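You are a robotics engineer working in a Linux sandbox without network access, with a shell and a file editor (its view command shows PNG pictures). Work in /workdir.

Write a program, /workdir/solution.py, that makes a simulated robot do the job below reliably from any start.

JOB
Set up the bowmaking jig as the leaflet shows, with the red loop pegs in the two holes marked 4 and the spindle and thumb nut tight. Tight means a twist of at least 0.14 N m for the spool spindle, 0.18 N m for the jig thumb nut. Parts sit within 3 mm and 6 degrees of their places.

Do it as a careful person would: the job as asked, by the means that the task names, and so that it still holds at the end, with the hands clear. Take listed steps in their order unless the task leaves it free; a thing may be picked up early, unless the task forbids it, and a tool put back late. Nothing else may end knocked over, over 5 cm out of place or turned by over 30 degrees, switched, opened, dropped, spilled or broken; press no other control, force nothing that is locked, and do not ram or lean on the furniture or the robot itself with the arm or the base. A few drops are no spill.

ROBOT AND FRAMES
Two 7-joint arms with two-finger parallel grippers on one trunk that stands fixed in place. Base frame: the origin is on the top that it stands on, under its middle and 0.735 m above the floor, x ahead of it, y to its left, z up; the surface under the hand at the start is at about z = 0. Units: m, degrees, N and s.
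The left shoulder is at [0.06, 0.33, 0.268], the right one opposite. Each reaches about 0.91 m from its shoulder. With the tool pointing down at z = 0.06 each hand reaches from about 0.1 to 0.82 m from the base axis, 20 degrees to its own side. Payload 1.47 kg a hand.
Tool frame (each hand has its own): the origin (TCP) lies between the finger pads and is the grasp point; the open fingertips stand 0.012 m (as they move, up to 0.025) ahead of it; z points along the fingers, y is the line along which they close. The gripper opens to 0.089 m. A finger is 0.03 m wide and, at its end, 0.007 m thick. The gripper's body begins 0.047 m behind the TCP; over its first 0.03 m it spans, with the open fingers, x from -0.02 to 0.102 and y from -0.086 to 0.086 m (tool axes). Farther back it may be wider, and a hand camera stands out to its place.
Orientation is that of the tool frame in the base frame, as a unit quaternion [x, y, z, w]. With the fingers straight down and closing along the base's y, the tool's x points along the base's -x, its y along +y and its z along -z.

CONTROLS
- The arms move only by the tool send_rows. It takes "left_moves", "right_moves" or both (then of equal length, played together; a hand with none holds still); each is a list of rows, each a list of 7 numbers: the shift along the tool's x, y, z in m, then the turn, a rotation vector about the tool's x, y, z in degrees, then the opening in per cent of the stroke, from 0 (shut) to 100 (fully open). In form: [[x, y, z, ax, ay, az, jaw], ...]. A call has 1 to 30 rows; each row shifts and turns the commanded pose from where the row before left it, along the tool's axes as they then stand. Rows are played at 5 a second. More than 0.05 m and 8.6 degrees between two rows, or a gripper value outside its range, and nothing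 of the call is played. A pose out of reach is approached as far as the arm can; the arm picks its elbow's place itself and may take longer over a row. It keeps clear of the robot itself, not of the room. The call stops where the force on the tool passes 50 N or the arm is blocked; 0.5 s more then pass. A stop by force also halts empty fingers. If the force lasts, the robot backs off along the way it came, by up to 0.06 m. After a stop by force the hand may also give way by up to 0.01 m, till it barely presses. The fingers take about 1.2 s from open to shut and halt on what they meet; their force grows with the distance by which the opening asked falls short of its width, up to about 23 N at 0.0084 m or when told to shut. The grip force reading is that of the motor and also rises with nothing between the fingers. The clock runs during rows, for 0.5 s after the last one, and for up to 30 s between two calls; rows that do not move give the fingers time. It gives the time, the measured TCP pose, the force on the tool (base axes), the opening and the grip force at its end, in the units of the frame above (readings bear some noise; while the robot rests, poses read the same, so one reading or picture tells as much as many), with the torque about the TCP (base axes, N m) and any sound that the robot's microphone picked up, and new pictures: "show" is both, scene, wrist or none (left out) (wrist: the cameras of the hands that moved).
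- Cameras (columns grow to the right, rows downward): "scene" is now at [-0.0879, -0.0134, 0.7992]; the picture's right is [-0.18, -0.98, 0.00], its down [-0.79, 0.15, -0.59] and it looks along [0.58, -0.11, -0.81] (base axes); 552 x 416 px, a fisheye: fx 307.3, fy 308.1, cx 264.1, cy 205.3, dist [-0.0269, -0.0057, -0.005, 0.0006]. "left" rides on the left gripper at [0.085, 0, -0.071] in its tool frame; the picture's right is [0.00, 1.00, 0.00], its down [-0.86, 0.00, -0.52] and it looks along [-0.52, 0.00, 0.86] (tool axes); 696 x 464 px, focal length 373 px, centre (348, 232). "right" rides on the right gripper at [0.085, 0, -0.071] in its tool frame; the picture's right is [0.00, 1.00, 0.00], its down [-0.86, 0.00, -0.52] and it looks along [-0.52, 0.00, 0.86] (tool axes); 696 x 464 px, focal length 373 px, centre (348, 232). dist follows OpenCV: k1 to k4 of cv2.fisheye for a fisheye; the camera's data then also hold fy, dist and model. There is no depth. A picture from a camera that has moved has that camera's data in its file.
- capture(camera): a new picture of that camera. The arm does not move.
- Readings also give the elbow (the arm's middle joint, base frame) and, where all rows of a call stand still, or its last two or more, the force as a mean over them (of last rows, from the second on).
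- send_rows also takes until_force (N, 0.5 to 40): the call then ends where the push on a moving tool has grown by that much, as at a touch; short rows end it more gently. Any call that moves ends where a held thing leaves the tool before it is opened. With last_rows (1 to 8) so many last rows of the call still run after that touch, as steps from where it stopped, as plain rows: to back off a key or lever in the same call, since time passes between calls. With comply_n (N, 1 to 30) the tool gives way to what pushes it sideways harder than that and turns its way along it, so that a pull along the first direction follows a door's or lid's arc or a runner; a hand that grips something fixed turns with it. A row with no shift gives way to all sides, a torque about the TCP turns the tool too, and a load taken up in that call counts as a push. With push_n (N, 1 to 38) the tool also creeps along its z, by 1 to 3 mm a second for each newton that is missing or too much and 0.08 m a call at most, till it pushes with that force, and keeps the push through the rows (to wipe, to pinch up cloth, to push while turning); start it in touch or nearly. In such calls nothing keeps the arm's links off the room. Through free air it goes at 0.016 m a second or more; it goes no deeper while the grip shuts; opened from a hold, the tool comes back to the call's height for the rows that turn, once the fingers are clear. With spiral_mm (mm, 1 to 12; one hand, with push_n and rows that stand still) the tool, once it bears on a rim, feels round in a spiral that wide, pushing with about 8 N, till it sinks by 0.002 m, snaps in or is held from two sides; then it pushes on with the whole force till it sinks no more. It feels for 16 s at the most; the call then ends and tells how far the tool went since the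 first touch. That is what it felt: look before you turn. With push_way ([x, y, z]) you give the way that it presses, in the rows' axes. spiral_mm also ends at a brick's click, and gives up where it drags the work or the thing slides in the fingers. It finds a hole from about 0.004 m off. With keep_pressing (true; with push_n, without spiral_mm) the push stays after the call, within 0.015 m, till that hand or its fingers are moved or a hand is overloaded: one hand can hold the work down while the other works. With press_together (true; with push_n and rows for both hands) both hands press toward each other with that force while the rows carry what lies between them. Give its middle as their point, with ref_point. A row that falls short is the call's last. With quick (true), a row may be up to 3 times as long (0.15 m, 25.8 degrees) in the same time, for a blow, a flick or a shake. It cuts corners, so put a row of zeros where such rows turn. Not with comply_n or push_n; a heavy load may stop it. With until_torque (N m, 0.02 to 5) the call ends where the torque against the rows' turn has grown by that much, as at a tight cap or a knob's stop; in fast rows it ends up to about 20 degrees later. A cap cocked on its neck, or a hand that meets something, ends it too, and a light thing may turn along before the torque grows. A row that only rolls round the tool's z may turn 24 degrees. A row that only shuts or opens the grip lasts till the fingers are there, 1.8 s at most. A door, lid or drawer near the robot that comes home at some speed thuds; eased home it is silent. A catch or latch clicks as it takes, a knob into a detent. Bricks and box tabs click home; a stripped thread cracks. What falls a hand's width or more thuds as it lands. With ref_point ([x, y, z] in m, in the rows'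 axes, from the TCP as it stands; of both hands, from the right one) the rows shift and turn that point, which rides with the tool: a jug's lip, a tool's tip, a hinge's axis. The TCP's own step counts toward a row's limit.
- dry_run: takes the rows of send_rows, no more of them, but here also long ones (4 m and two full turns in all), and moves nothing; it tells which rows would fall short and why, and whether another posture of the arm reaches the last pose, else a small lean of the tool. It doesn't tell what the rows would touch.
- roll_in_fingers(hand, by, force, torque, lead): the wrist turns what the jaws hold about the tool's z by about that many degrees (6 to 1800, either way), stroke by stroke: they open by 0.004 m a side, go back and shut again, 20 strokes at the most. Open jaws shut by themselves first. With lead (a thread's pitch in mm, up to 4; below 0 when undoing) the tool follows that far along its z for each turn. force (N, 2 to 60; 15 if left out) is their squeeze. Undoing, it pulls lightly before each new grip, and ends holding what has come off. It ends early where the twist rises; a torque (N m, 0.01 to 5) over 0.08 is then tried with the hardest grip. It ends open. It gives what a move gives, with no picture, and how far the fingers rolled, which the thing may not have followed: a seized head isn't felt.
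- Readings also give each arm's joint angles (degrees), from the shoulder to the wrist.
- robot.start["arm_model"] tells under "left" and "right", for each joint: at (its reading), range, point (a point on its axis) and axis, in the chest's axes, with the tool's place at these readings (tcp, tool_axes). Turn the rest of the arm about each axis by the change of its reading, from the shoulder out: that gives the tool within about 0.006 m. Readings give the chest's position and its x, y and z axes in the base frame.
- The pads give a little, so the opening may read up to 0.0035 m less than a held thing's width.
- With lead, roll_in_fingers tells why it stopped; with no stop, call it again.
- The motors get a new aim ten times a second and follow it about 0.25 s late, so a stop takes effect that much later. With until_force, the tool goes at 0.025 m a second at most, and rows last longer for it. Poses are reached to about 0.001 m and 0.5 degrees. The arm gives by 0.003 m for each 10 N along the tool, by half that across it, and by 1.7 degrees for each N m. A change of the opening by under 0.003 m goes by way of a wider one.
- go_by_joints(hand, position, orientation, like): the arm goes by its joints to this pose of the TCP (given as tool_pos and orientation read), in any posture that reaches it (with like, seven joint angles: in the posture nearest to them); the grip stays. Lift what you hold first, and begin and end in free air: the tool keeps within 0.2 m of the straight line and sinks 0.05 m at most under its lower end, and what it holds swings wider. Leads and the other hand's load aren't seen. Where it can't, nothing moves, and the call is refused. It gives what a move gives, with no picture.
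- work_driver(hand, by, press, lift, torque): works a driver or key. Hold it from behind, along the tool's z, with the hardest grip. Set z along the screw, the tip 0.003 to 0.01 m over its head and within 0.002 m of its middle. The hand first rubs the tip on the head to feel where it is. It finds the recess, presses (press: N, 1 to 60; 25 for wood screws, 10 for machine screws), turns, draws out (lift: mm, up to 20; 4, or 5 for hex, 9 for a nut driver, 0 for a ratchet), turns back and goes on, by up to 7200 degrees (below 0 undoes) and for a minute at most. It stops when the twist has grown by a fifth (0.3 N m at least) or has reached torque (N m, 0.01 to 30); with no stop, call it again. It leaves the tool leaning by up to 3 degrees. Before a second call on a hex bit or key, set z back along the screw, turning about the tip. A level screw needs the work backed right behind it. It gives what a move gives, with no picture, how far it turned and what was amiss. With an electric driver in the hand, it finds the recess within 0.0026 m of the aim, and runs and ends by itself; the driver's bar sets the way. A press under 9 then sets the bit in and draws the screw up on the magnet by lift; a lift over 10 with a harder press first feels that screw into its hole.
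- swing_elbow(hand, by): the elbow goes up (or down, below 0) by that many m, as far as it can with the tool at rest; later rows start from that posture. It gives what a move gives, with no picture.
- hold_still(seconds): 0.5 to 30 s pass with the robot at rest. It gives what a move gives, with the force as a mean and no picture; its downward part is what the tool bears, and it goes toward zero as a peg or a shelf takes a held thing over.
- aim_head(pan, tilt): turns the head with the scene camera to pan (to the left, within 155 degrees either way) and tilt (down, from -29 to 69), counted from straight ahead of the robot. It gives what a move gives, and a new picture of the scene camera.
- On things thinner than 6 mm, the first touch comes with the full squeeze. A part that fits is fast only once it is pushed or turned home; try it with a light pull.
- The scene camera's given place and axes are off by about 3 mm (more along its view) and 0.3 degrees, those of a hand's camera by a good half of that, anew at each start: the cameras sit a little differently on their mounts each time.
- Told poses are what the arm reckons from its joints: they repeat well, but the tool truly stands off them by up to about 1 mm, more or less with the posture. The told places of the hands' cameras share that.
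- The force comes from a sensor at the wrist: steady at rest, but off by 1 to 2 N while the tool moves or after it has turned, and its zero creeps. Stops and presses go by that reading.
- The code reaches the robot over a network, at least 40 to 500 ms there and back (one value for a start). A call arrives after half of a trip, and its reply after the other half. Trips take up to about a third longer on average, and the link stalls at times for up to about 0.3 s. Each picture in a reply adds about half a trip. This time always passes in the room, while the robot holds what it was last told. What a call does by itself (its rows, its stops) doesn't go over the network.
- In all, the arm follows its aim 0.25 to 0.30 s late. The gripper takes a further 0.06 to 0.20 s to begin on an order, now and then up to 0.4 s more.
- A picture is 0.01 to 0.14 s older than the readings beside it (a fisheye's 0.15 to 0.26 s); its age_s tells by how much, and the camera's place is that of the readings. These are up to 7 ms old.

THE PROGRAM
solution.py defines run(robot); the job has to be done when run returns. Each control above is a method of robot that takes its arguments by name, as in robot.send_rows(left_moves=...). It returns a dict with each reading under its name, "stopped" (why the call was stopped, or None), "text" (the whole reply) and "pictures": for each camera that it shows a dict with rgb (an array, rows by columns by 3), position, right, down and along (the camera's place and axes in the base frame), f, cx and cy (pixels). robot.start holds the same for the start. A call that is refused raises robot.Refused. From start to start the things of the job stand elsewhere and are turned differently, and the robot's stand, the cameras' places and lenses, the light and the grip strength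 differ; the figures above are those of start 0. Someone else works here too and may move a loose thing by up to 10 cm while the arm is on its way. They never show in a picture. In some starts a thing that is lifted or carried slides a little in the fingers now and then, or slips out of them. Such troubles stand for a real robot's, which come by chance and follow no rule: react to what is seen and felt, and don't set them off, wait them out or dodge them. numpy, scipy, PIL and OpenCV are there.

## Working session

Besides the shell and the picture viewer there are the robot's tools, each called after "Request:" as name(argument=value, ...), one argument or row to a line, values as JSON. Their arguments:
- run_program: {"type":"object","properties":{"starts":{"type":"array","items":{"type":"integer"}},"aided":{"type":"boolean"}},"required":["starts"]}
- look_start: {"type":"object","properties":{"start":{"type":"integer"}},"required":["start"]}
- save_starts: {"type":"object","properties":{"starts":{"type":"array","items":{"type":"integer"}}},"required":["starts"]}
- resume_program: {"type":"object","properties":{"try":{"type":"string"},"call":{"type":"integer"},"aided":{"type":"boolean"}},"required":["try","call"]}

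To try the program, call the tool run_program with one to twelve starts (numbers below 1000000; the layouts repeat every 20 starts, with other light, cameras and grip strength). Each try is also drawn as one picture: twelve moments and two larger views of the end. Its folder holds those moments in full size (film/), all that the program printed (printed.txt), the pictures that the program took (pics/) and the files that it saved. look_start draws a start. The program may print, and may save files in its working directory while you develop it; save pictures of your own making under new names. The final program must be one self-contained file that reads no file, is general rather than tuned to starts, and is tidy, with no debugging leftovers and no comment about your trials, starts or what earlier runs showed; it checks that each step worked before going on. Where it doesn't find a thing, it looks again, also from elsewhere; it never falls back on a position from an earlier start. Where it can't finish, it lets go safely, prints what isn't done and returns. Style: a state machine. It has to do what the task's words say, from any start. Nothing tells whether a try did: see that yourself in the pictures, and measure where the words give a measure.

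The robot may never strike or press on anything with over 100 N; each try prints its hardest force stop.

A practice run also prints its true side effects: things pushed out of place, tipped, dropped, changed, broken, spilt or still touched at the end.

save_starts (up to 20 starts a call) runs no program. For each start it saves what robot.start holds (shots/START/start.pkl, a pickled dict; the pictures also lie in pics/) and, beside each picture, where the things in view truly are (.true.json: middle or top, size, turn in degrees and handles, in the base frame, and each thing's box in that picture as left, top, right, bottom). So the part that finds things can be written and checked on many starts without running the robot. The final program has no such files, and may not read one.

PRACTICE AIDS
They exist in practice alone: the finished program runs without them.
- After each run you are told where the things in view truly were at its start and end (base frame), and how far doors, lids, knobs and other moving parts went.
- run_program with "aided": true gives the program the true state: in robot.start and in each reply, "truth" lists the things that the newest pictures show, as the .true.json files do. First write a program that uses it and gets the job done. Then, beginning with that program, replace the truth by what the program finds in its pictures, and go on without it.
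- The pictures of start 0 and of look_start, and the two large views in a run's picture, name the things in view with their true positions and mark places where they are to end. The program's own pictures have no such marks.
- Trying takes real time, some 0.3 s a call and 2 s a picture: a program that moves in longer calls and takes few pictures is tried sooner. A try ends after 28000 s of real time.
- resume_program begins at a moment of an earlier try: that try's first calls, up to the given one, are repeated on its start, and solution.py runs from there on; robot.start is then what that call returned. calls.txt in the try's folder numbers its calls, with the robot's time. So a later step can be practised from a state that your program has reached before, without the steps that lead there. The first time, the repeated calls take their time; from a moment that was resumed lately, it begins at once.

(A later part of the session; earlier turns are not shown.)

```bash
cd /workdir/dev; cat s3_vision.py
```

```text
# ---------------------------------------------------------------- pictures

TONES = np.array([[0.59, 0.31, -0.79], [0.83, -1.38, 0.55], [0.33, 0.34, 0.33]])  # from log RGB
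TONE_SOFTNESS = np.float32([0.1, 0.05, 0.4])
WOOD_RGB = (155.0, 130.0, 98.0)


def sample(image, pixels):
    rows = np.clip(pixels, -9, 9999).astype(np.float32).reshape(-1, pixels.shape[-2] if pixels.ndim > 2 else 1, 2)
    return cv2.remap(image, rows, None, cv2.INTER_LINEAR).reshape(pixels.shape[:-1] + image.shape[2:])


def crop(image, corner, shape):
    shift = np.float32([[1, 0, -corner[0]], [0, 1, -corner[1]]])
    return cv2.warpAffine(image, shift, tuple(map(int, shape[::-1])), flags=cv2.INTER_NEAREST)


class Picture:
    """One view of a hand's camera. `mount` corrects the camera's told place."""

    def __init__(self, data, mount, opening):
        self.rgb = cv2.GaussianBlur(data["rgb"].astype(np.float32), (0, 0), 0.7)
        self.told = frame(data["position"], np.column_stack([data["right"], data["down"], data["along"]]))
        self.mount = mount
        self.focal, self.centre = data["f"], np.array([data["cx"], data["cy"]]) - 0.5
        self.tones = self.leaflet = None
        self.likenesses = {}
        clear = np.ones(self.rgb.shape[:2], np.float32)
        for block in finger_blocks(opening):
            corners = to_outer(self.told @ np.linalg.inv(CAMERA), np.array(list(product(*block))))
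            cv2.fillConvexPoly(clear, cv2.convexHull(np.int32(self.project(corners))), 0)
        self.clear = cv2.erode(clear, np.ones((7, 7), np.uint8))

    @property
    def camera(self):
        return self.told @ self.mount

    @property
    def eye(self):
        return self.camera[:3, 3]

    def project(self, points):
        seen = to_inner(self.camera, points)
        return self.centre + self.focal * seen[..., :2] / np.maximum(seen[..., 2:], 1e-3)

    def on_level(self, pixels, z):
        """The points at height z that these pixels show."""
        rays = np.insert((pixels - self.centre) / self.focal, 2, 1.0, axis=-1) @ self.camera[:3, :3].T
        return self.eye + rays * (z - self.eye[2]) / np.minimum(rays[..., 2:], -1e-3)

    def shows(self, points):
        return sample(self.clear, self.project(points)) > 0.99

    def lightness(self, points):
        return np.log(sample(self.rgb[..., 0], self.project(points)) + 12)

    def balance(self, board):
        """Measure the colours against the board's wood, and mask out the leaflet with its drawn parts."""
        tones = np.log(self.rgb + 6) @ TONES.T
        bare = grid(BOARD_AREA, 0.01, BOARD_TOP - JIG_TOP)
        bare = to_outer(board, bare[~within(bare, LEAFLET_AREA, 0.01) & ~within(bare, JIG_AREA, 0.01)])
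        bare = bare[self.shows(bare)]
        wood = np.median(sample(tones, self.project(bare)), axis=0) if len(bare) > 30 else TONES @ np.log(WOOD_RGB)
        self.tones = np.float32(tones - wood)
        pixels = np.dstack(np.meshgrid(*map(np.arange, self.clear.shape[::-1])))
        eye, ground = to_inner(board, self.eye), to_inner(board, self.on_level(pixels, BOARD_TOP))
        eye_gap, ground_gap = (p[..., 2] + JIG_TOP - leaflet_height(p) for p in (eye, ground))
        share = eye_gap / np.maximum(eye_gap - ground_gap, 1e-6)
        self.leaflet = (share < 1) & within(eye + share[..., None] * (ground - eye), LEAFLET_AREA)

    def likeness(self, part):
        """For each pixel, how well it has the part's colour, from 0 to 1."""
        if part not in self.likenesses:
            low, high = np.float32(part.colour).T
            margins = np.minimum(self.tones - low, high - self.tones) / TONE_SOFTNESS
            self.likenesses[part] = np.clip(0.5 + margins, 0, 1).prod(2) * self.clear * ~self.leaflet
        return self.likenesses[part]


def leaflet_height(points):
    return BOARD_TOP + LEAFLET_SLOPE * (points[..., 0] - LEAFLET_AREA[0])


# ---------------------------------------------------------------- fitting outlines to edges


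def nearest_edges(picture, points, tangents, reach):
    """For outline points: how many pixels off an edge lies, how clear it is (NaN if hidden), and pixels per m."""
    pixels = picture.project(points)
    along = unit(picture.project(points + 1e-4 * tangents) - pixels)
    normals = np.column_stack([along[:, 1], -along[:, 0]])
    offsets = np.arange(-int(4 * reach) - 2, int(4 * reach) + 3) / 2
    lines = pixels[:, None] + normals[:, None] * offsets[:, None]
    colours = sample(picture.rgb, lines) + 12
    change = np.gradient(colours, 0.5, axis=1)
    shading = (change * unit(colours)).sum(2, keepdims=True) * unit(colours)
    strength = np.linalg.norm(shading + 3 * (change - shading), axis=2)
    level = ndimage.uniform_filter1d(colours.mean(2), 9, axis=1)
    peaks = (strength >= np.roll(strength, 1, 1)) & (strength > np.roll(strength, -1, 1))
    peaks[:, [0, -1]] = False
    merit = peaks * strength / (strength + 0.15 * level) * np.exp(-0.5 * (offsets / reach) ** 2)
    best, row = np.clip(merit.argmax(1), 1, len(offsets) - 2), np.arange(len(points))
    before, here, after = (strength[row, best + k] for k in (-1, 0, 1))
    misses = offsets[best] + 0.25 * np.clip((after - before) / np.maximum(2 * here - before - after, 1e-6), -1, 1)
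    clarity = np.where(sample(picture.clear, lines).min(1) > 0.99, merit[row, best], np.nan)
    seen = to_inner(picture.camera, points)
    slopes = np.column_stack([normals, -(normals * seen[:, :2]).sum(1) / seen[:, 2]]) * picture.focal / seen[:, 2:]
    return misses, clarity, slopes @ picture.camera[:3, :3].T


def fit_outline(pictures, pose, outline, spread, reach, mount_spread=np.zeros(6)):
    """Move `pose` till its outline lies on the pictures' edges; returns it and how well it does, from 0 to 1.

    `spread` is how far it may be off along and about its own axes, `reach` how many pixels to search.
    With `mount_spread`, the pictures' common camera mount is corrected as well.
    """
    spreads = np.concatenate([spread, mount_spread])
    state, start, mount = np.zeros(12), pose, pictures[0].mount
    for width in [*np.geomspace(reach, 1.0, 10), 1.0, 1.0, 1.0]:
        measured = []
        for picture in pictures:
            points, tangents = outline(pose, picture.eye)
            misses, clarity, slopes = nearest_edges(picture, points, tangents, width)
            of_pose = np.array([slopes, np.radians(np.cross(points - pose[:3, 3], slopes))]) @ start[:3, :3]
            of_mount = np.array([slopes, np.radians(np.cross(points - picture.eye, slopes))]) @ picture.camera[:3, :3]
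            measured.append((misses, clarity, np.hstack([*of_pose, *-of_mount]) * spreads))
        misses, clarity, slopes = map(np.concatenate, zip(*measured))
        if np.isfinite(clarity).sum() < 12:
            return start, 0.0
        step = np.zeros(12)
        for _ in range(4):
            weights = np.nan_to_num(clarity) / (width * (1 + (2 * (misses - slopes @ step) / width) ** 2)) ** 2
            step = np.linalg.solve(slopes.T * weights @ slopes + np.eye(12), slopes.T * weights @ misses - state)
        state += step
        pose = start @ from_step((state * spreads)[:6])
        if mount_spread.any():
            for picture in pictures:
                picture.mount = mount @ from_step((state * spreads)[6:])
    return pose, float(np.nanmean(clarity))


# ---------------------------------------------------------------- seeing the jig


def dark_spots(picture):
    """Places at the height of the jig's top that look like its holes."""
    points = picture.on_level(picture.centre, JIG_TOP) + grid((-0.36, 0.36, -0.36, 0.36), 0.0015)
    light = picture.lightness(points)
    ring = cv2.circle(np.zeros((13, 13), np.uint8), (6, 6), 5, 1)
    depth = ndimage.percentile_filter(light, 25, footprint=ring) - cv2.GaussianBlur(light, (0, 0), 1.3)
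    depth = cv2.GaussianBlur(depth * picture.shows(points), (0, 0), 0.8)
    return points[(depth > 0.3) & (depth == ndimage.maximum_filter(depth, 7))]


def find_jig(pictures):
    """The jig's frame from its pattern of holes and the side on which its numerals stand, or None."""
    def matches(picture):
        spots = dark_spots(picture)
        for (a, b), apart in product(combinations(spots, 2), (4 * INCH, 6 * INCH)):
            if abs(np.linalg.norm(b - a) - apart) < 0.004:
                jig = frame((a + b) / 2, turn(UP * (heading(b - a) - 90)))
                gaps = np.linalg.norm(to_outer(jig, JIG_HOLES * [1, 1, 0])[:, None] - spots, axis=2).min(1)
                yield np.sum(np.maximum(0, 1 - (gaps / 0.005) ** 2)), picture, jig

    def lettering(pose):
        points = to_outer(pose, grid(NUMERALS_AREA, 0.001))
        light = view.lightness(points)
        steps = np.abs(light[:, 2:] - light[:, :-2])[view.shows(points)[:, 1:-1]]
        return np.minimum(steps, 0.3).mean() if steps.size else 0.0

    count, view, found = max((m for p in pictures for m in matches(p)), key=lambda m: m[0], default=(0, None, None))
    return max((found, found @ from_step([0, 0, 0, 0, 0, 180])), key=lettering) if count > 4.7 else None


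def fit_jig(pictures, jig, covered, spread, reach, mount_spread=np.zeros(6)):
    """Fit the rims of the jig's holes, but for those at the spots `covered`."""
    rims = [circle([x, y, 0.0], radius) for x, y, radius in JIG_HOLES if (x, y) not in covered]
    points, tangents = map(np.vstack, zip(*rims))
    return fit_outline(pictures, jig, lambda pose, eye: (to_outer(pose, points), tangents @ pose[:3, :3].T),
                       spread, reach, mount_spread)


# ---------------------------------------------------------------- seeing parts

FREE_SPREAD = (0.004, 0.004, 0.004, 10, 10, 0)


def buried(part, pose):
    """How much of the foot end of an upright dowel or peg is hidden in a hole."""
    hidden = part.sunk + 0.002
    return hidden if part.sunk and tilt(pose) < 15 and pose[2, 3] < HOLDER_TOP - 0.002 else 0.0


def pierced(part, points, rays):
    """Whether lines through these points, in the part's frame, pass through the part."""
    hit = np.zeros(len(points), bool)
    closest = -(points[:, :2] * rays[:, :2]).sum(1) / ((rays[:, :2] ** 2).sum(1) + 1e-12)
    for low, high, radius in part.barrels:
        ends = (np.array([[low], [high]]) - points[:, 2]) / (rays[:, 2] + 1e-12)
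        way = np.clip(closest, ends.min(0), ends.max(0))
        hit |= np.linalg.norm(points[:, :2] + way[:, None] * rays[:, :2], axis=1) < radius
    return hit


def part_outline(part, pose, eye, hidden):
    """Points and tangents of the part's silhouette and, for a ring, of the face that it shows."""
    eye, pieces = to_inner(pose, eye), []
    for low, high, radius in part.barrels:
        aside = np.degrees(np.arccos(min(1.0, radius / (np.hypot(*eye[:2]) + 1e-9))))
        heights = np.arange(low + 0.001, high, 0.002)[:, None] * UP
        pieces += [(heights + radius * direction(heading(eye) + side * aside), 0 * heights + UP) for side in (1, -1)]
        pieces += [circle(UP * z, radius) for z in (low, high)]
    points, tangents = map(np.vstack, zip(*pieces))
    rays = unit(points - eye)
    across = 0.00015 * unit(np.cross(tangents, rays))
    shown = (pierced(part, points + across, rays) != pierced(part, points - across, rays)) & (points[:, 2] >= hidden)
    face = []
    if part.bore and not 0 < eye[2] < part.length:
        z = part.length * (eye[2] > 0)
        face = [circle(UP * z, part.radius), circle(UP * z, part.bore, 0.001)]
        shown &= points[:, 2] != z
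    points, tangents = map(np.vstack, zip((points[shown], tangents[shown]), *face))
    return to_outer(pose, points), tangents @ pose[:3, :3].T


def silhouette(part, pose, picture):
    """The top left pixel of a window round the part, and in it masks of its colour and of its surroundings."""
    rims = [np.clip(picture.project(rim), -300, 1000) for rim in part.rims(pose, buried(part, pose))[:part.coloured]]
    corner = np.int32(np.vstack(rims).min(0)) - 8
    mask = np.zeros(np.int32(np.vstack(rims).max(0) - corner + 9)[::-1], np.uint8)
    for rim in rims:
        cv2.fillConvexPoly(mask, cv2.convexHull(np.int32((rim - corner) * 16)), 1, shift=4)
    away = cv2.distanceTransform(1 - mask, cv2.DIST_L2, 3)
    return corner, np.float32(cv2.erode(mask, np.ones((3, 3)))), np.float32((away > 1.5) & (away < 7))


def colour_match(part, pose, pictures):
    """How much more the part's colour shows inside its silhouette than round it, in the pictures that show it."""
    scores = []
    for picture in pictures:
        corner, inside, around = silhouette(part, pose, picture)
        clear, like = (crop(image, corner, inside.shape) for image in (picture.clear, picture.likeness(part)))
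        if (inside * clear).sum() > 0.6 * inside.sum() + 5:
            scores.append(np.average(like, weights=inside * clear) - np.average(like, weights=around * clear + 1e-9))
    return max(0.0, np.mean(scores)) if scores else 0.0


def fit_part(part, pose, pictures, spread, reach=0.003):
    """Fit the part's outline, turning it about its middle; returns its pose and how clear its edges are."""
    to_foot, hidden = frame(-UP * part.length / 2), buried(part, pose)
    scale = max(picture.focal / np.linalg.norm(picture.eye - part.middle(pose)) for picture in pictures)
    middle, clarity = fit_outline(pictures, frame(part.middle(pose), pose[:3, :3]),
                                  lambda at, eye: part_outline(part, at @ to_foot, eye, hidden),
                                  spread, np.clip(reach * scale, 3, 12))
    return middle @ to_foot, clarity


def best_fit(part, poses, pictures, spread, reach=0.003):
    """Fit the part from each of these poses; returns the result that edges and colour bear out best."""
    fits = [fit_part(part, pose, pictures, spread, reach) for pose in poses]
    return max(((pose, clarity * colour_match(part, pose, pictures) ** 0.5) for pose, clarity in fits),
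               key=lambda fit: fit[1])


def resting_attitudes(part):
    """Rotations in which the part may rest, upright first, each with the height of its middle."""
    yield np.eye(3), (HOLDER_TOP - part.sunk if part.sunk else BOARD_TOP) + part.length / 2
    for yaw in range(0, 180 if part.reversible else 360, 30 if part.bore else 10):
        rotation = turn(UP * yaw) @ turn([0, part.lying, 0])
        yield rotation, BOARD_TOP - part.lowest(part.placed(np.zeros(3), rotation))


def best_shift(part, pose, picture, reach):
    """Slide the part at its height to where its silhouette best covers its colour; returns the score and the pose."""
    corner, inside, around = silhouette(part, pose, picture)
    scene = crop(picture.likeness(part), corner - reach, np.add(inside.shape, 2 * reach))
    scores = cv2.matchTemplate(scene, inside / (inside.sum() + 1) - around / (around.sum() + 1), cv2.TM_CCORR)
    _, score, _, shift = cv2.minMaxLoc(scores)
    middle = part.middle(pose)
    return score, part.placed(picture.on_level(picture.project(middle) + shift - reach, middle[2]), pose[:3, :3])


def guesses(part, picture, region):
    """Rough poses of the part at the patches of its colour in one picture."""
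    scale = picture.focal / np.linalg.norm(picture.on_level(picture.centre, BOARD_TOP) - picture.eye)
    like, size = picture.likeness(part), max(2.0, part.radius * scale)
    patches = cv2.GaussianBlur(like, (0, 0), size / 2) - 0.8 * cv2.blur(like, (int(6 * size),) * 2)
    reach = int(max(size, part.length * scale / 2))
    peaks = np.argwhere((patches > 0.12) & (patches == ndimage.maximum_filter(patches, reach)))
    pixels = [peak[::-1] for peak in sorted(peaks, key=lambda peak: -patches[tuple(peak)])]
    for pixel in [pixel for pixel in pixels if region(picture.on_level(pixel, HOLDER_TOP + part.length / 3))
                  or region(picture.on_level(pixel, BOARD_TOP))][:10]:
        poses = [part.placed(picture.on_level(pixel, z), rotation) for rotation, z in resting_attitudes(part)]
        upright, *lying = [best_shift(part, pose, picture, reach) for pose in poses]
        for _, pose in (upright, max(lying, key=lambda shift: shift[0])):
            score, pose = best_shift(part, pose, picture, 10)
            if score > 0.2:
                yield pose


def agree_on_height(part, pose, picture, pictures):
    """Move a guess along its line of sight to where the other pictures show the part too."""
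    middle = part.middle(pose)
    lifts = np.arange(-0.012, 0.036, 0.003) if sum(p.shows(middle) for p in pictures) > 1 else [0.0]
    poses = [part.placed(picture.on_level(picture.project(middle), middle[2] + z), pose[:3, :3]) for z in lifts]
    scores = [colour_match(part, pose, pictures) - 2 * abs(z) for pose, z in zip(poses, lifts)]
    return max(scores), poses[np.argmax(scores)]


def refine(part, pose, pictures):
    """Settle a guess: try it tilted or slid along its axis too, and level it if it nearly stands or lies flat."""
    if part.bore:
        starts = [part.placed(part.middle(pose), turn(35 * direction(yaw))) for yaw in range(0, 360, 60)]
    else:
        pose, _ = fit_part(part, pose, pictures, FREE_SPREAD)
        starts = [pose @ frame(UP * slide) for slide in (-0.018, -0.009, 0.009, 0.018) if not buried(part, pose)]
    pose, quality = best_fit(part, [pose, *starts], pictures, FREE_SPREAD)
    if part.reversible and tilt(pose) > 90:
        pose = part.reversed(pose)
    for rest in (0.0, part.lying):
        if abs(tilt(pose) - rest) < 7:
            level = part.placed(part.middle(pose), turn(UP * heading(pose[:3, 2])) @ turn([0, rest, 0]))
            level, fit = best_fit(part, [level], pictures, [0.002, 0.002, 0.002, 2 if rest else 0, 0, 0])
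            if fit > 0.85 * quality:
                return level, fit
    return pose, quality


def explained(part, pose, others, pictures):
    """Whether all that the pictures show at this pose is already accounted for by the other poses."""
    for picture in pictures:
        corner, inside, _ = silhouette(part, pose, picture)
        rest = seen = inside * crop(picture.likeness(part), corner, inside.shape)
        for other in others:
            start, covered, _ = silhouette(part, other, picture)
            rest = rest * (1 - crop(cv2.dilate(covered, np.ones((5, 5))), corner - start, inside.shape))
        if rest.sum() > 0.5 * max(seen.sum(), 0.5 * inside.sum()):
            return False
    return bool(others)


def find_parts(part, pictures, region, count, hints):
    """Up to `count` places in the region where the pictures show such a part, as (pose, quality), the best first."""
    rough = [agree_on_height(part, pose, picture, pictures)
             for picture in pictures for pose in guesses(part, picture, region)]
    rough += [(colour_match(part, pose, pictures), pose) for pose in hints]
    rough = [pose for score, pose in sorted(rough, key=lambda r: -r[0]) if score > 0.15 and region(part.middle(pose))]
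    fits = [best_fit(part, [pose], pictures, FREE_SPREAD) for pose in rough[:4 + 4 * count]]
    found = []
    for pose, _ in sorted(fits, key=lambda fit: -fit[1]):
        others = [other for other, _ in found]
        if len(found) < count and not explained(part, pose, others, pictures):
            pose, quality = refine(part, pose, pictures)
            if not explained(part, pose, others, pictures):
                found.append((pose, quality))
    return sorted(found, key=lambda fit: -fit[1])
```

```bash
cd /workdir/dev; cat s4_arm.py
```

```text
# ---------------------------------------------------------------- free space

TABLE_AREA = (-0.3, 0.9, -0.95, 0.8)
CELL = 0.001
WALL_HEIGHT = 0.6
BODY_HEIGHT = 0.2  # above this, the robot is left to keep clear of itself
ARM_BASES = np.array([[0.06, 0.33, BODY_HEIGHT], [0.06, -0.33, BODY_HEIGHT]])
ARM_BASE_RADIUS = 0.066
TRUNK_AREA = (-0.3, 0.06, -0.04, 0.04)
CLAMP_AREA = (0.0, 0.1, -0.03, 0.03)  # at the trunk's foot


def cells(points):
    return np.int32((points[..., :2] - [TABLE_AREA[0], TABLE_AREA[2]]) / CELL + 0.5)


def slab(pose, area, top):
    """The corners of an area of a frame, at a height in the base frame."""
    return to_outer(pose, np.array(list(product(area[:2], area[2:], [top - pose[2, 3]]))))


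class Relief:
    """The height of whatever stands at each spot of the table."""

    def __init__(self, blocks, margin, floor=0.0):
        heights = np.zeros(cells(np.array(TABLE_AREA[1::2])), np.float32)
        for block in sorted(blocks, key=lambda block: block[:, 2].max()):
            cv2.fillConvexPoly(heights, cv2.convexHull(cells(block)[:, ::-1].copy()), float(block[:, 2].max()))
        self.heights = np.maximum(floor, cv2.dilate(heights, np.ones((2 * round(margin / CELL) + 1,) * 2, np.uint8)))

    def at(self, points):
        index = np.clip(cells(points), 0, np.array(self.heights.shape) - 1)
        return self.heights[index[..., 0], index[..., 1]]

    def gap(self, pose, points):
        """How far these points of a frame stay above everything."""
        points = to_outer(pose, points)
        return (points[:, 2] - self.at(points)).min()


class Bench:
    """What is known of the table: the board, the jig, the holders and the parts."""

    def __init__(self, jig):
        self.board = self.jig = jig
        self.holder_holes = []
        self.loose = {step.part: [] for step in STEPS}
        self.done = []
        _, back, right, left = BOARD_AREA
        self.body = [slab(np.eye(4), TRUNK_AREA, BODY_HEIGHT), *(circle(at, ARM_BASE_RADIUS)[0] for at in ARM_BASES)]
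        self.room = [slab(jig, BOARD_AREA, BOARD_TOP), slab(np.eye(4), CLAMP_AREA, 0.03),
                     slab(jig, (-1, 1, -1, right - 0.07), 0.08), slab(jig, (-1, 1, left + 0.07, 1), 0.08),  # stock
                     slab(jig, (back, 1, -1, 1), WALL_HEIGHT), slab(jig, (-1, 1, left + 0.22, 1), WALL_HEIGHT)]
        for x in np.arange(*LEAFLET_AREA[:2], 0.005):
            self.room.append(slab(jig, (x - 0.005, *LEAFLET_AREA[1:]), leaflet_height(np.array([x])) + 0.015))

    def relief(self, margin, parts=True, without=None):
        blocks = [*self.room, slab(self.jig, JIG_AREA, JIG_TOP)]
        blocks += [slab(frame(hole, self.board[:3, :3]), HOLDER_AREA, HOLDER_TOP) for hole in self.holder_holes]
        if parts:
            things = [(step.part, step.pose(self.jig)) for step in self.done]
            things += [(part, pose) for part, poses in self.loose.items() for pose in poses if pose is not without]
            blocks += [rim for part, pose in things for rim in part.rims(pose)]
        return Relief(blocks, margin, Relief(self.body, 0.0).heights)

    def pending(self, part):
        return [step for step in STEPS if step.part is part and step not in self.done]

    def search(self, part, pictures, near=None):
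        """Poses in which the pictures show such a part that is not yet done with, the best first."""
        fixed, pending = self.relief(0.0, parts=False), self.pending(part)
        seats = [part.middle(step.pose(self.jig)) for step in self.done if step.part is part]

        def region(point):
            return (fixed.at(point) < min(JIG_TOP + 0.001, point[2] + 0.002) and point[0] > 0
                    and all(np.linalg.norm(point - seat) > 0.011 for seat in seats)
                    and (near is None or np.linalg.norm((point - near)[:2]) < 0.16))

        hints = self.loose[part] + [step.pose(self.jig, step.seat + step.thread / 2) for step in pending]
        found = find_parts(part, pictures, region, len(pending) + 1, hints)
        return [pose for pose, quality in found
                if quality > 0.25 and region(part.middle(pose)) and part.lowest(pose) > -0.008][:len(pending)]

    def note(self, part, poses):
        """Take these as the places of such parts, the likeliest first."""
        self.loose[part] = [pose for index, pose in enumerate(poses)
                            if all(np.linalg.norm(part.middle(pose) - part.middle(other)) > 0.014
                                   for other in poses[:index])][:len(self.pending(part))]
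        for pose in self.loose[part]:
            new = all(np.linalg.norm((pose[:3, 3] - hole)[:2]) > 0.015 for hole in self.holder_holes)
            if new and buried(part, pose) and not within(to_inner(self.jig, pose[:3, 3]), JIG_AREA):
                self.holder_holes.append(pose[:3, 3])

    def forget(self, part, pose):
        self.loose[part] = [other for other in self.loose[part] if other is not pose]

    def free_spots(self):
        """Places on the board with room all round."""
        roomy = self.relief(0.06)
        spots = to_outer(self.board, grid(BOARD_AREA, 0.02, BOARD_TOP - JIG_TOP))
        return spots[(roomy.at(spots) < BOARD_TOP + 0.001) & within(to_inner(self.board, spots), BOARD_AREA, -0.06)]


# ---------------------------------------------------------------- the arms

FLIGHT_HEIGHT = 0.22  # clears the dowels even where a move by joints sags
LEFT_ELBOW_LIMIT = 0.44  # keeps the left arm off the wall beside the table
JOINT_MARGINS = np.array([15, 25, 0, 2, 30, 10, 20])


class Trouble(Exception):
    """Something did not go as planned."""


class NoWay(Trouble):
    """The arm cannot get to where it should go."""


class Arm:
    """One arm with its gripper and camera."""

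    def __init__(self, robot, side):
        self.robot, self.side, self.sign = robot, side, 1 if side == "left" else -1
        self.reply = robot.start
        model = robot.start["arm_model"][side]
        self.pivots = np.array(model["point"]) + robot.start["chest position"]
        self.axes = unit(np.array(model["axis"]))
        self.model_angles, self.model_pose = np.array(model["at"]), self.pose
        self.limits = np.array(model["range"]).T + [JOINT_MARGINS, -JOINT_MARGINS]
        self.opening = STROKE  # as last ordered
        self.mount = np.eye(4)  # the correction of the camera's told place
        self.jig = None  # the jig's frame by this arm's own reckoning
        self.load = self.held = None  # the part in the fingers and its pose in the tool frame

    def read(self, name):
        return np.array(self.reply[f"{self.side}_{name}"], float)

    @property
    def pose(self):
        return frame(self.read("tool_pos"), Rotation.from_quat(self.read("orientation")).as_matrix())

    @property
    def width(self):
        return float(self.read("gripper_width"))

    def polar(self, pose):
        """A tool pose as bearing and distance from the shoulder, height, and twist against the bearing."""
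        away = pose[:3, 3] - self.pivots[0]
        return np.array([heading(away), np.hypot(*away[:2]), pose[2, 3], wrap(tool_yaw(pose) - heading(away))])

    def effort(self, pose):
        """How awkward a tool pose is for this arm."""
        _, reach, _, twist = self.polar(pose)
        return 40 * abs(reach - 0.4) + (twist / 70) ** 2

    def posture(self, goal):
        """Joint angles that reach the goal with the elbow up and clear of the wall, or None."""
        def motions(free):
            turns = turn(self.axes * (np.insert(free, 2, 0.0) - self.model_angles)[:, None])
            chain = [np.eye(4)]
            for pivot, rotation in zip(self.pivots, turns):
                chain.append(chain[-1] @ frame(pivot - rotation @ pivot, rotation))
            return chain

        def miss(free):
            return step_between(goal, motions(free)[-1] @ self.model_pose) * [300, 300, 300, 1, 1, 1]

        bearing, _, _, twist = self.polar(goal)
        limits = np.delete(self.limits, 2, axis=1)
        guess = np.clip([-self.sign * bearing, -10, 130, 0, 65, self.sign * twist], *limits)
        solved = optimize.least_squares(miss, guess, bounds=limits, x_scale=30, max_nfev=25, gtol=1e-3)
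        elbow = to_outer(motions(solved.x)[3], self.pivots[3])
        return np.insert(solved.x, 2, 0.0) if solved.cost < 0.02 and elbow[1] < LEFT_ELBOW_LIMIT else None

    def can_reach(self, *poses):
        return all(self.posture(pose) is not None for pose in poses)

    def rows(self, path, stride, degrees=8.0):
        rows, last = [], self.pose
        for goal in path:
            step = step_between(last, goal)
            count = int(max(np.linalg.norm(step[:3]) / stride, np.linalg.norm(step[3:]) / degrees)) + 1
            poses = [last @ from_step(step * i / count) for i in range(count + 1)]
            rows += [step_between(a, b).tolist() for a, b in zip(poses, poses[1:])]
            last = goal
        return [[*row, 100 * self.opening / STROKE] for row in rows]

    def send(self, rows, **options):
        """Play rows; tells whether they ended at a touch that was asked for."""
        for first in range(0, len(rows), 30):
            self.reply = self.robot.send_rows(**{f"{self.side}_moves": rows[first:first + 30]}, **options)
            stopped = self.reply["stopped"]
            if self.load and (self.width < self.load.width - 0.005 or "left the tool" in (stopped or "")):
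                self.load = self.held = None
                raise Trouble("the part slipped out of the fingers")
            if stopped and "as was asked" not in stopped:
                raise Trouble(stopped)
            if stopped:
                return True
        return False

    def move(self, *path, stride=0.04, **options):
        touched = self.send(self.rows([*path, path[-1]], stride), **options)
        if not touched and distance(self.pose, path[-1]) > 0.005:
            raise Trouble(f"the {self.side} arm fell short")
        return touched

    def rise(self, z=FLIGHT_HEIGHT, stride=0.04):
        """Go straight up to this height, or as far as the arm can."""
        if self.pose[2, 3] < z - 0.005:
            self.send(self.rows([at_least(self.pose, z)], stride))

    def feel_to(self, goal, stride=0.004, force=4.0):
        """Go straight and slowly; tells whether something was touched on the way."""
        return self.move(goal, stride=stride, until_force=force)

    def ease_down(self, depth, stride):
        """Go down by this much, or till something bears the load, and give way to what guides it sideways."""
        self.send(self.rows([shifted(self.pose, -UP * depth)], stride), until_force=5, comply_n=1)

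    def settle(self, goal):
        """Work off the small error with which a move ends."""
        for _ in range(4):
            error = step_between(self.pose, goal)
            if np.linalg.norm(error[:3]) < 0.0003:
                return
            self.move(self.pose @ from_step(0.6 * error))

    def set_opening(self, opening):
        opening = float(np.clip(opening, 0.0, STROKE))
        if opening != self.opening:
            self.opening = opening
            self.send(self.rows([self.pose], 1.0))

    def let_go(self):
        self.load = self.held = None
        self.set_opening(self.width + 0.012)

    def release(self):
        """Lower what is held till it rests, let go and draw the hand up."""
        if self.load:
            self.feel_to(shifted(self.pose, -UP * self.pose[2, 3]), stride=0.003)
        self.let_go()
        self.rise(stride=0.02)

    def roll(self, degrees, torque):
        """Screw on what is between the fingers; returns how far they rolled and why they stopped, if they did."""
        self.reply = self.robot.roll_in_fingers(hand=self.side, by=degrees, lead=THREAD_PITCH_MM, torque=torque)
        self.opening = self.width
        reason = self.reply["text"].partition("stopped:")[2].partition("\n")[0]
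        return float(self.reply.get("fingers rolled", 0.0)), reason

    def objection(self, *path):
        """Why the robot would not get along this path, or None."""
        text = self.robot.dry_run(**{f"{self.side}_moves": self.rows(path, 2.0, 170.0)})["text"]
        return text if "fall short" in text else None

    def route(self, goal, height, turning=(0.0, 1.0)):
        """Poses from above here to above the goal, curving round the shoulder without winding up the wrist.

        The tool turns between the two shares of the way that `turning` gives.
        """
        start, goal = at_least(self.pose, height), at_least(goal, height)
        a, b = self.polar(start), self.polar(goal)
        wrist = self.sign * self.read("joint angles")[6]
        a[3] = wrist + wrap(a[3] - wrist)
        degrees = max(abs(b[3] - a[3] + b[0] - a[0]), angle_between(start[:3, 2], goal[:3, 2]))
        path = []
        for share in np.linspace(0, 1, int(max(distance(start, goal) / 0.022, degrees / 7 / np.ptp(turning))) + 2):
            turned = np.interp(share, turning, (0, 1))
            bearing, reach, z, twist = a + (b - a) * [share, share, share, turned]
            fingers = start[:3, 2] + turned * (goal[:3, 2] - start[:3, 2])
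            position = self.pivots[0] * [1, 1, 0] + reach * direction(bearing) + z * UP
            path.append(frame(position, swing(-UP, fingers) @ tool_rotation(bearing + twist)))
        return path

    def way(self, goal, relief, onward):
        """A route to the goal, as low as clears everything, that the arm can follow there and on to `onward`."""
        points, reason = hand_points(round(self.width, 3)), "no way across is clear"
        if self.load:
            points = np.vstack([points, *self.load.rims(self.held)])
        for turning in ((0.0, 1.0), (0.5, 1.0), (0.0, 0.5)):
            paths = (self.route(goal, height, turning) for height in np.arange(0.05, 0.35, 0.01))
            if path := next((p for p in paths if all(relief.gap(pose, points) > 0.012 for pose in p)), None):
                if not (reason := self.objection(*path[:-1:len(path) // 12 + 1], path[-1], goal, *onward)):
                    return path
        raise NoWay(reason)

    def travel(self, goal, relief, *onward):
        """Go up, across and down to the goal."""
        path = self.way(goal, relief, onward)
        if distance(self.pose, path[0]) > 0.001:
            self.move(path[0])
        self.move(*path[1:])
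        if distance(path[-1], goal) > 0.001 and self.feel_to(goal, stride=0.01):
            raise Trouble("something is in the way")

    def fly(self, goal):
        """Take the empty hand to a high goal by the joints, which also brings the elbow back up."""
        self.rise()
        path = self.route(goal, FLIGHT_HEIGHT)
        halfway = path[len(path) // 2]
        far = abs(self.polar(goal)[0] - self.polar(self.pose)[0]) > 70 and self.can_reach(halfway)
        for pose in (halfway, goal) if far else (goal,):
            angles = self.posture(pose)
            if angles is None:
                raise NoWay(f"the {self.side} arm has no posture for this pose")
            try:
                self.reply = self.robot.go_by_joints(hand=self.side, position=pose[:3, 3].tolist(),
                                                     orientation=Rotation.from_matrix(pose[:3, :3]).as_quat().tolist(),
                                                     like=angles.tolist())
            except self.robot.Refused as refusal:
                raise NoWay(refusal) from None
            if self.reply["stopped"]:
                raise Trouble(self.reply["stopped"])

    def park(self):
        goal = frame([0.42, 0.37, 0.32], tool_rotation(0)) if self.side == "left" else \
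            frame([0.2, -0.68, 0.32], tool_rotation(-70))
        if distance(self.pose, goal) > 0.01:
            self.fly(goal)

    def look(self, board=None):
        """A picture taken at rest; with the board's frame, its colours are measured too."""
        self.reply = self.robot.hold_still(seconds=0.5)
        picture = Picture(self.robot.capture(camera=self.side)["pictures"][self.side], self.mount, self.width)
        if board is not None:
            picture.balance(board)
        return picture
```

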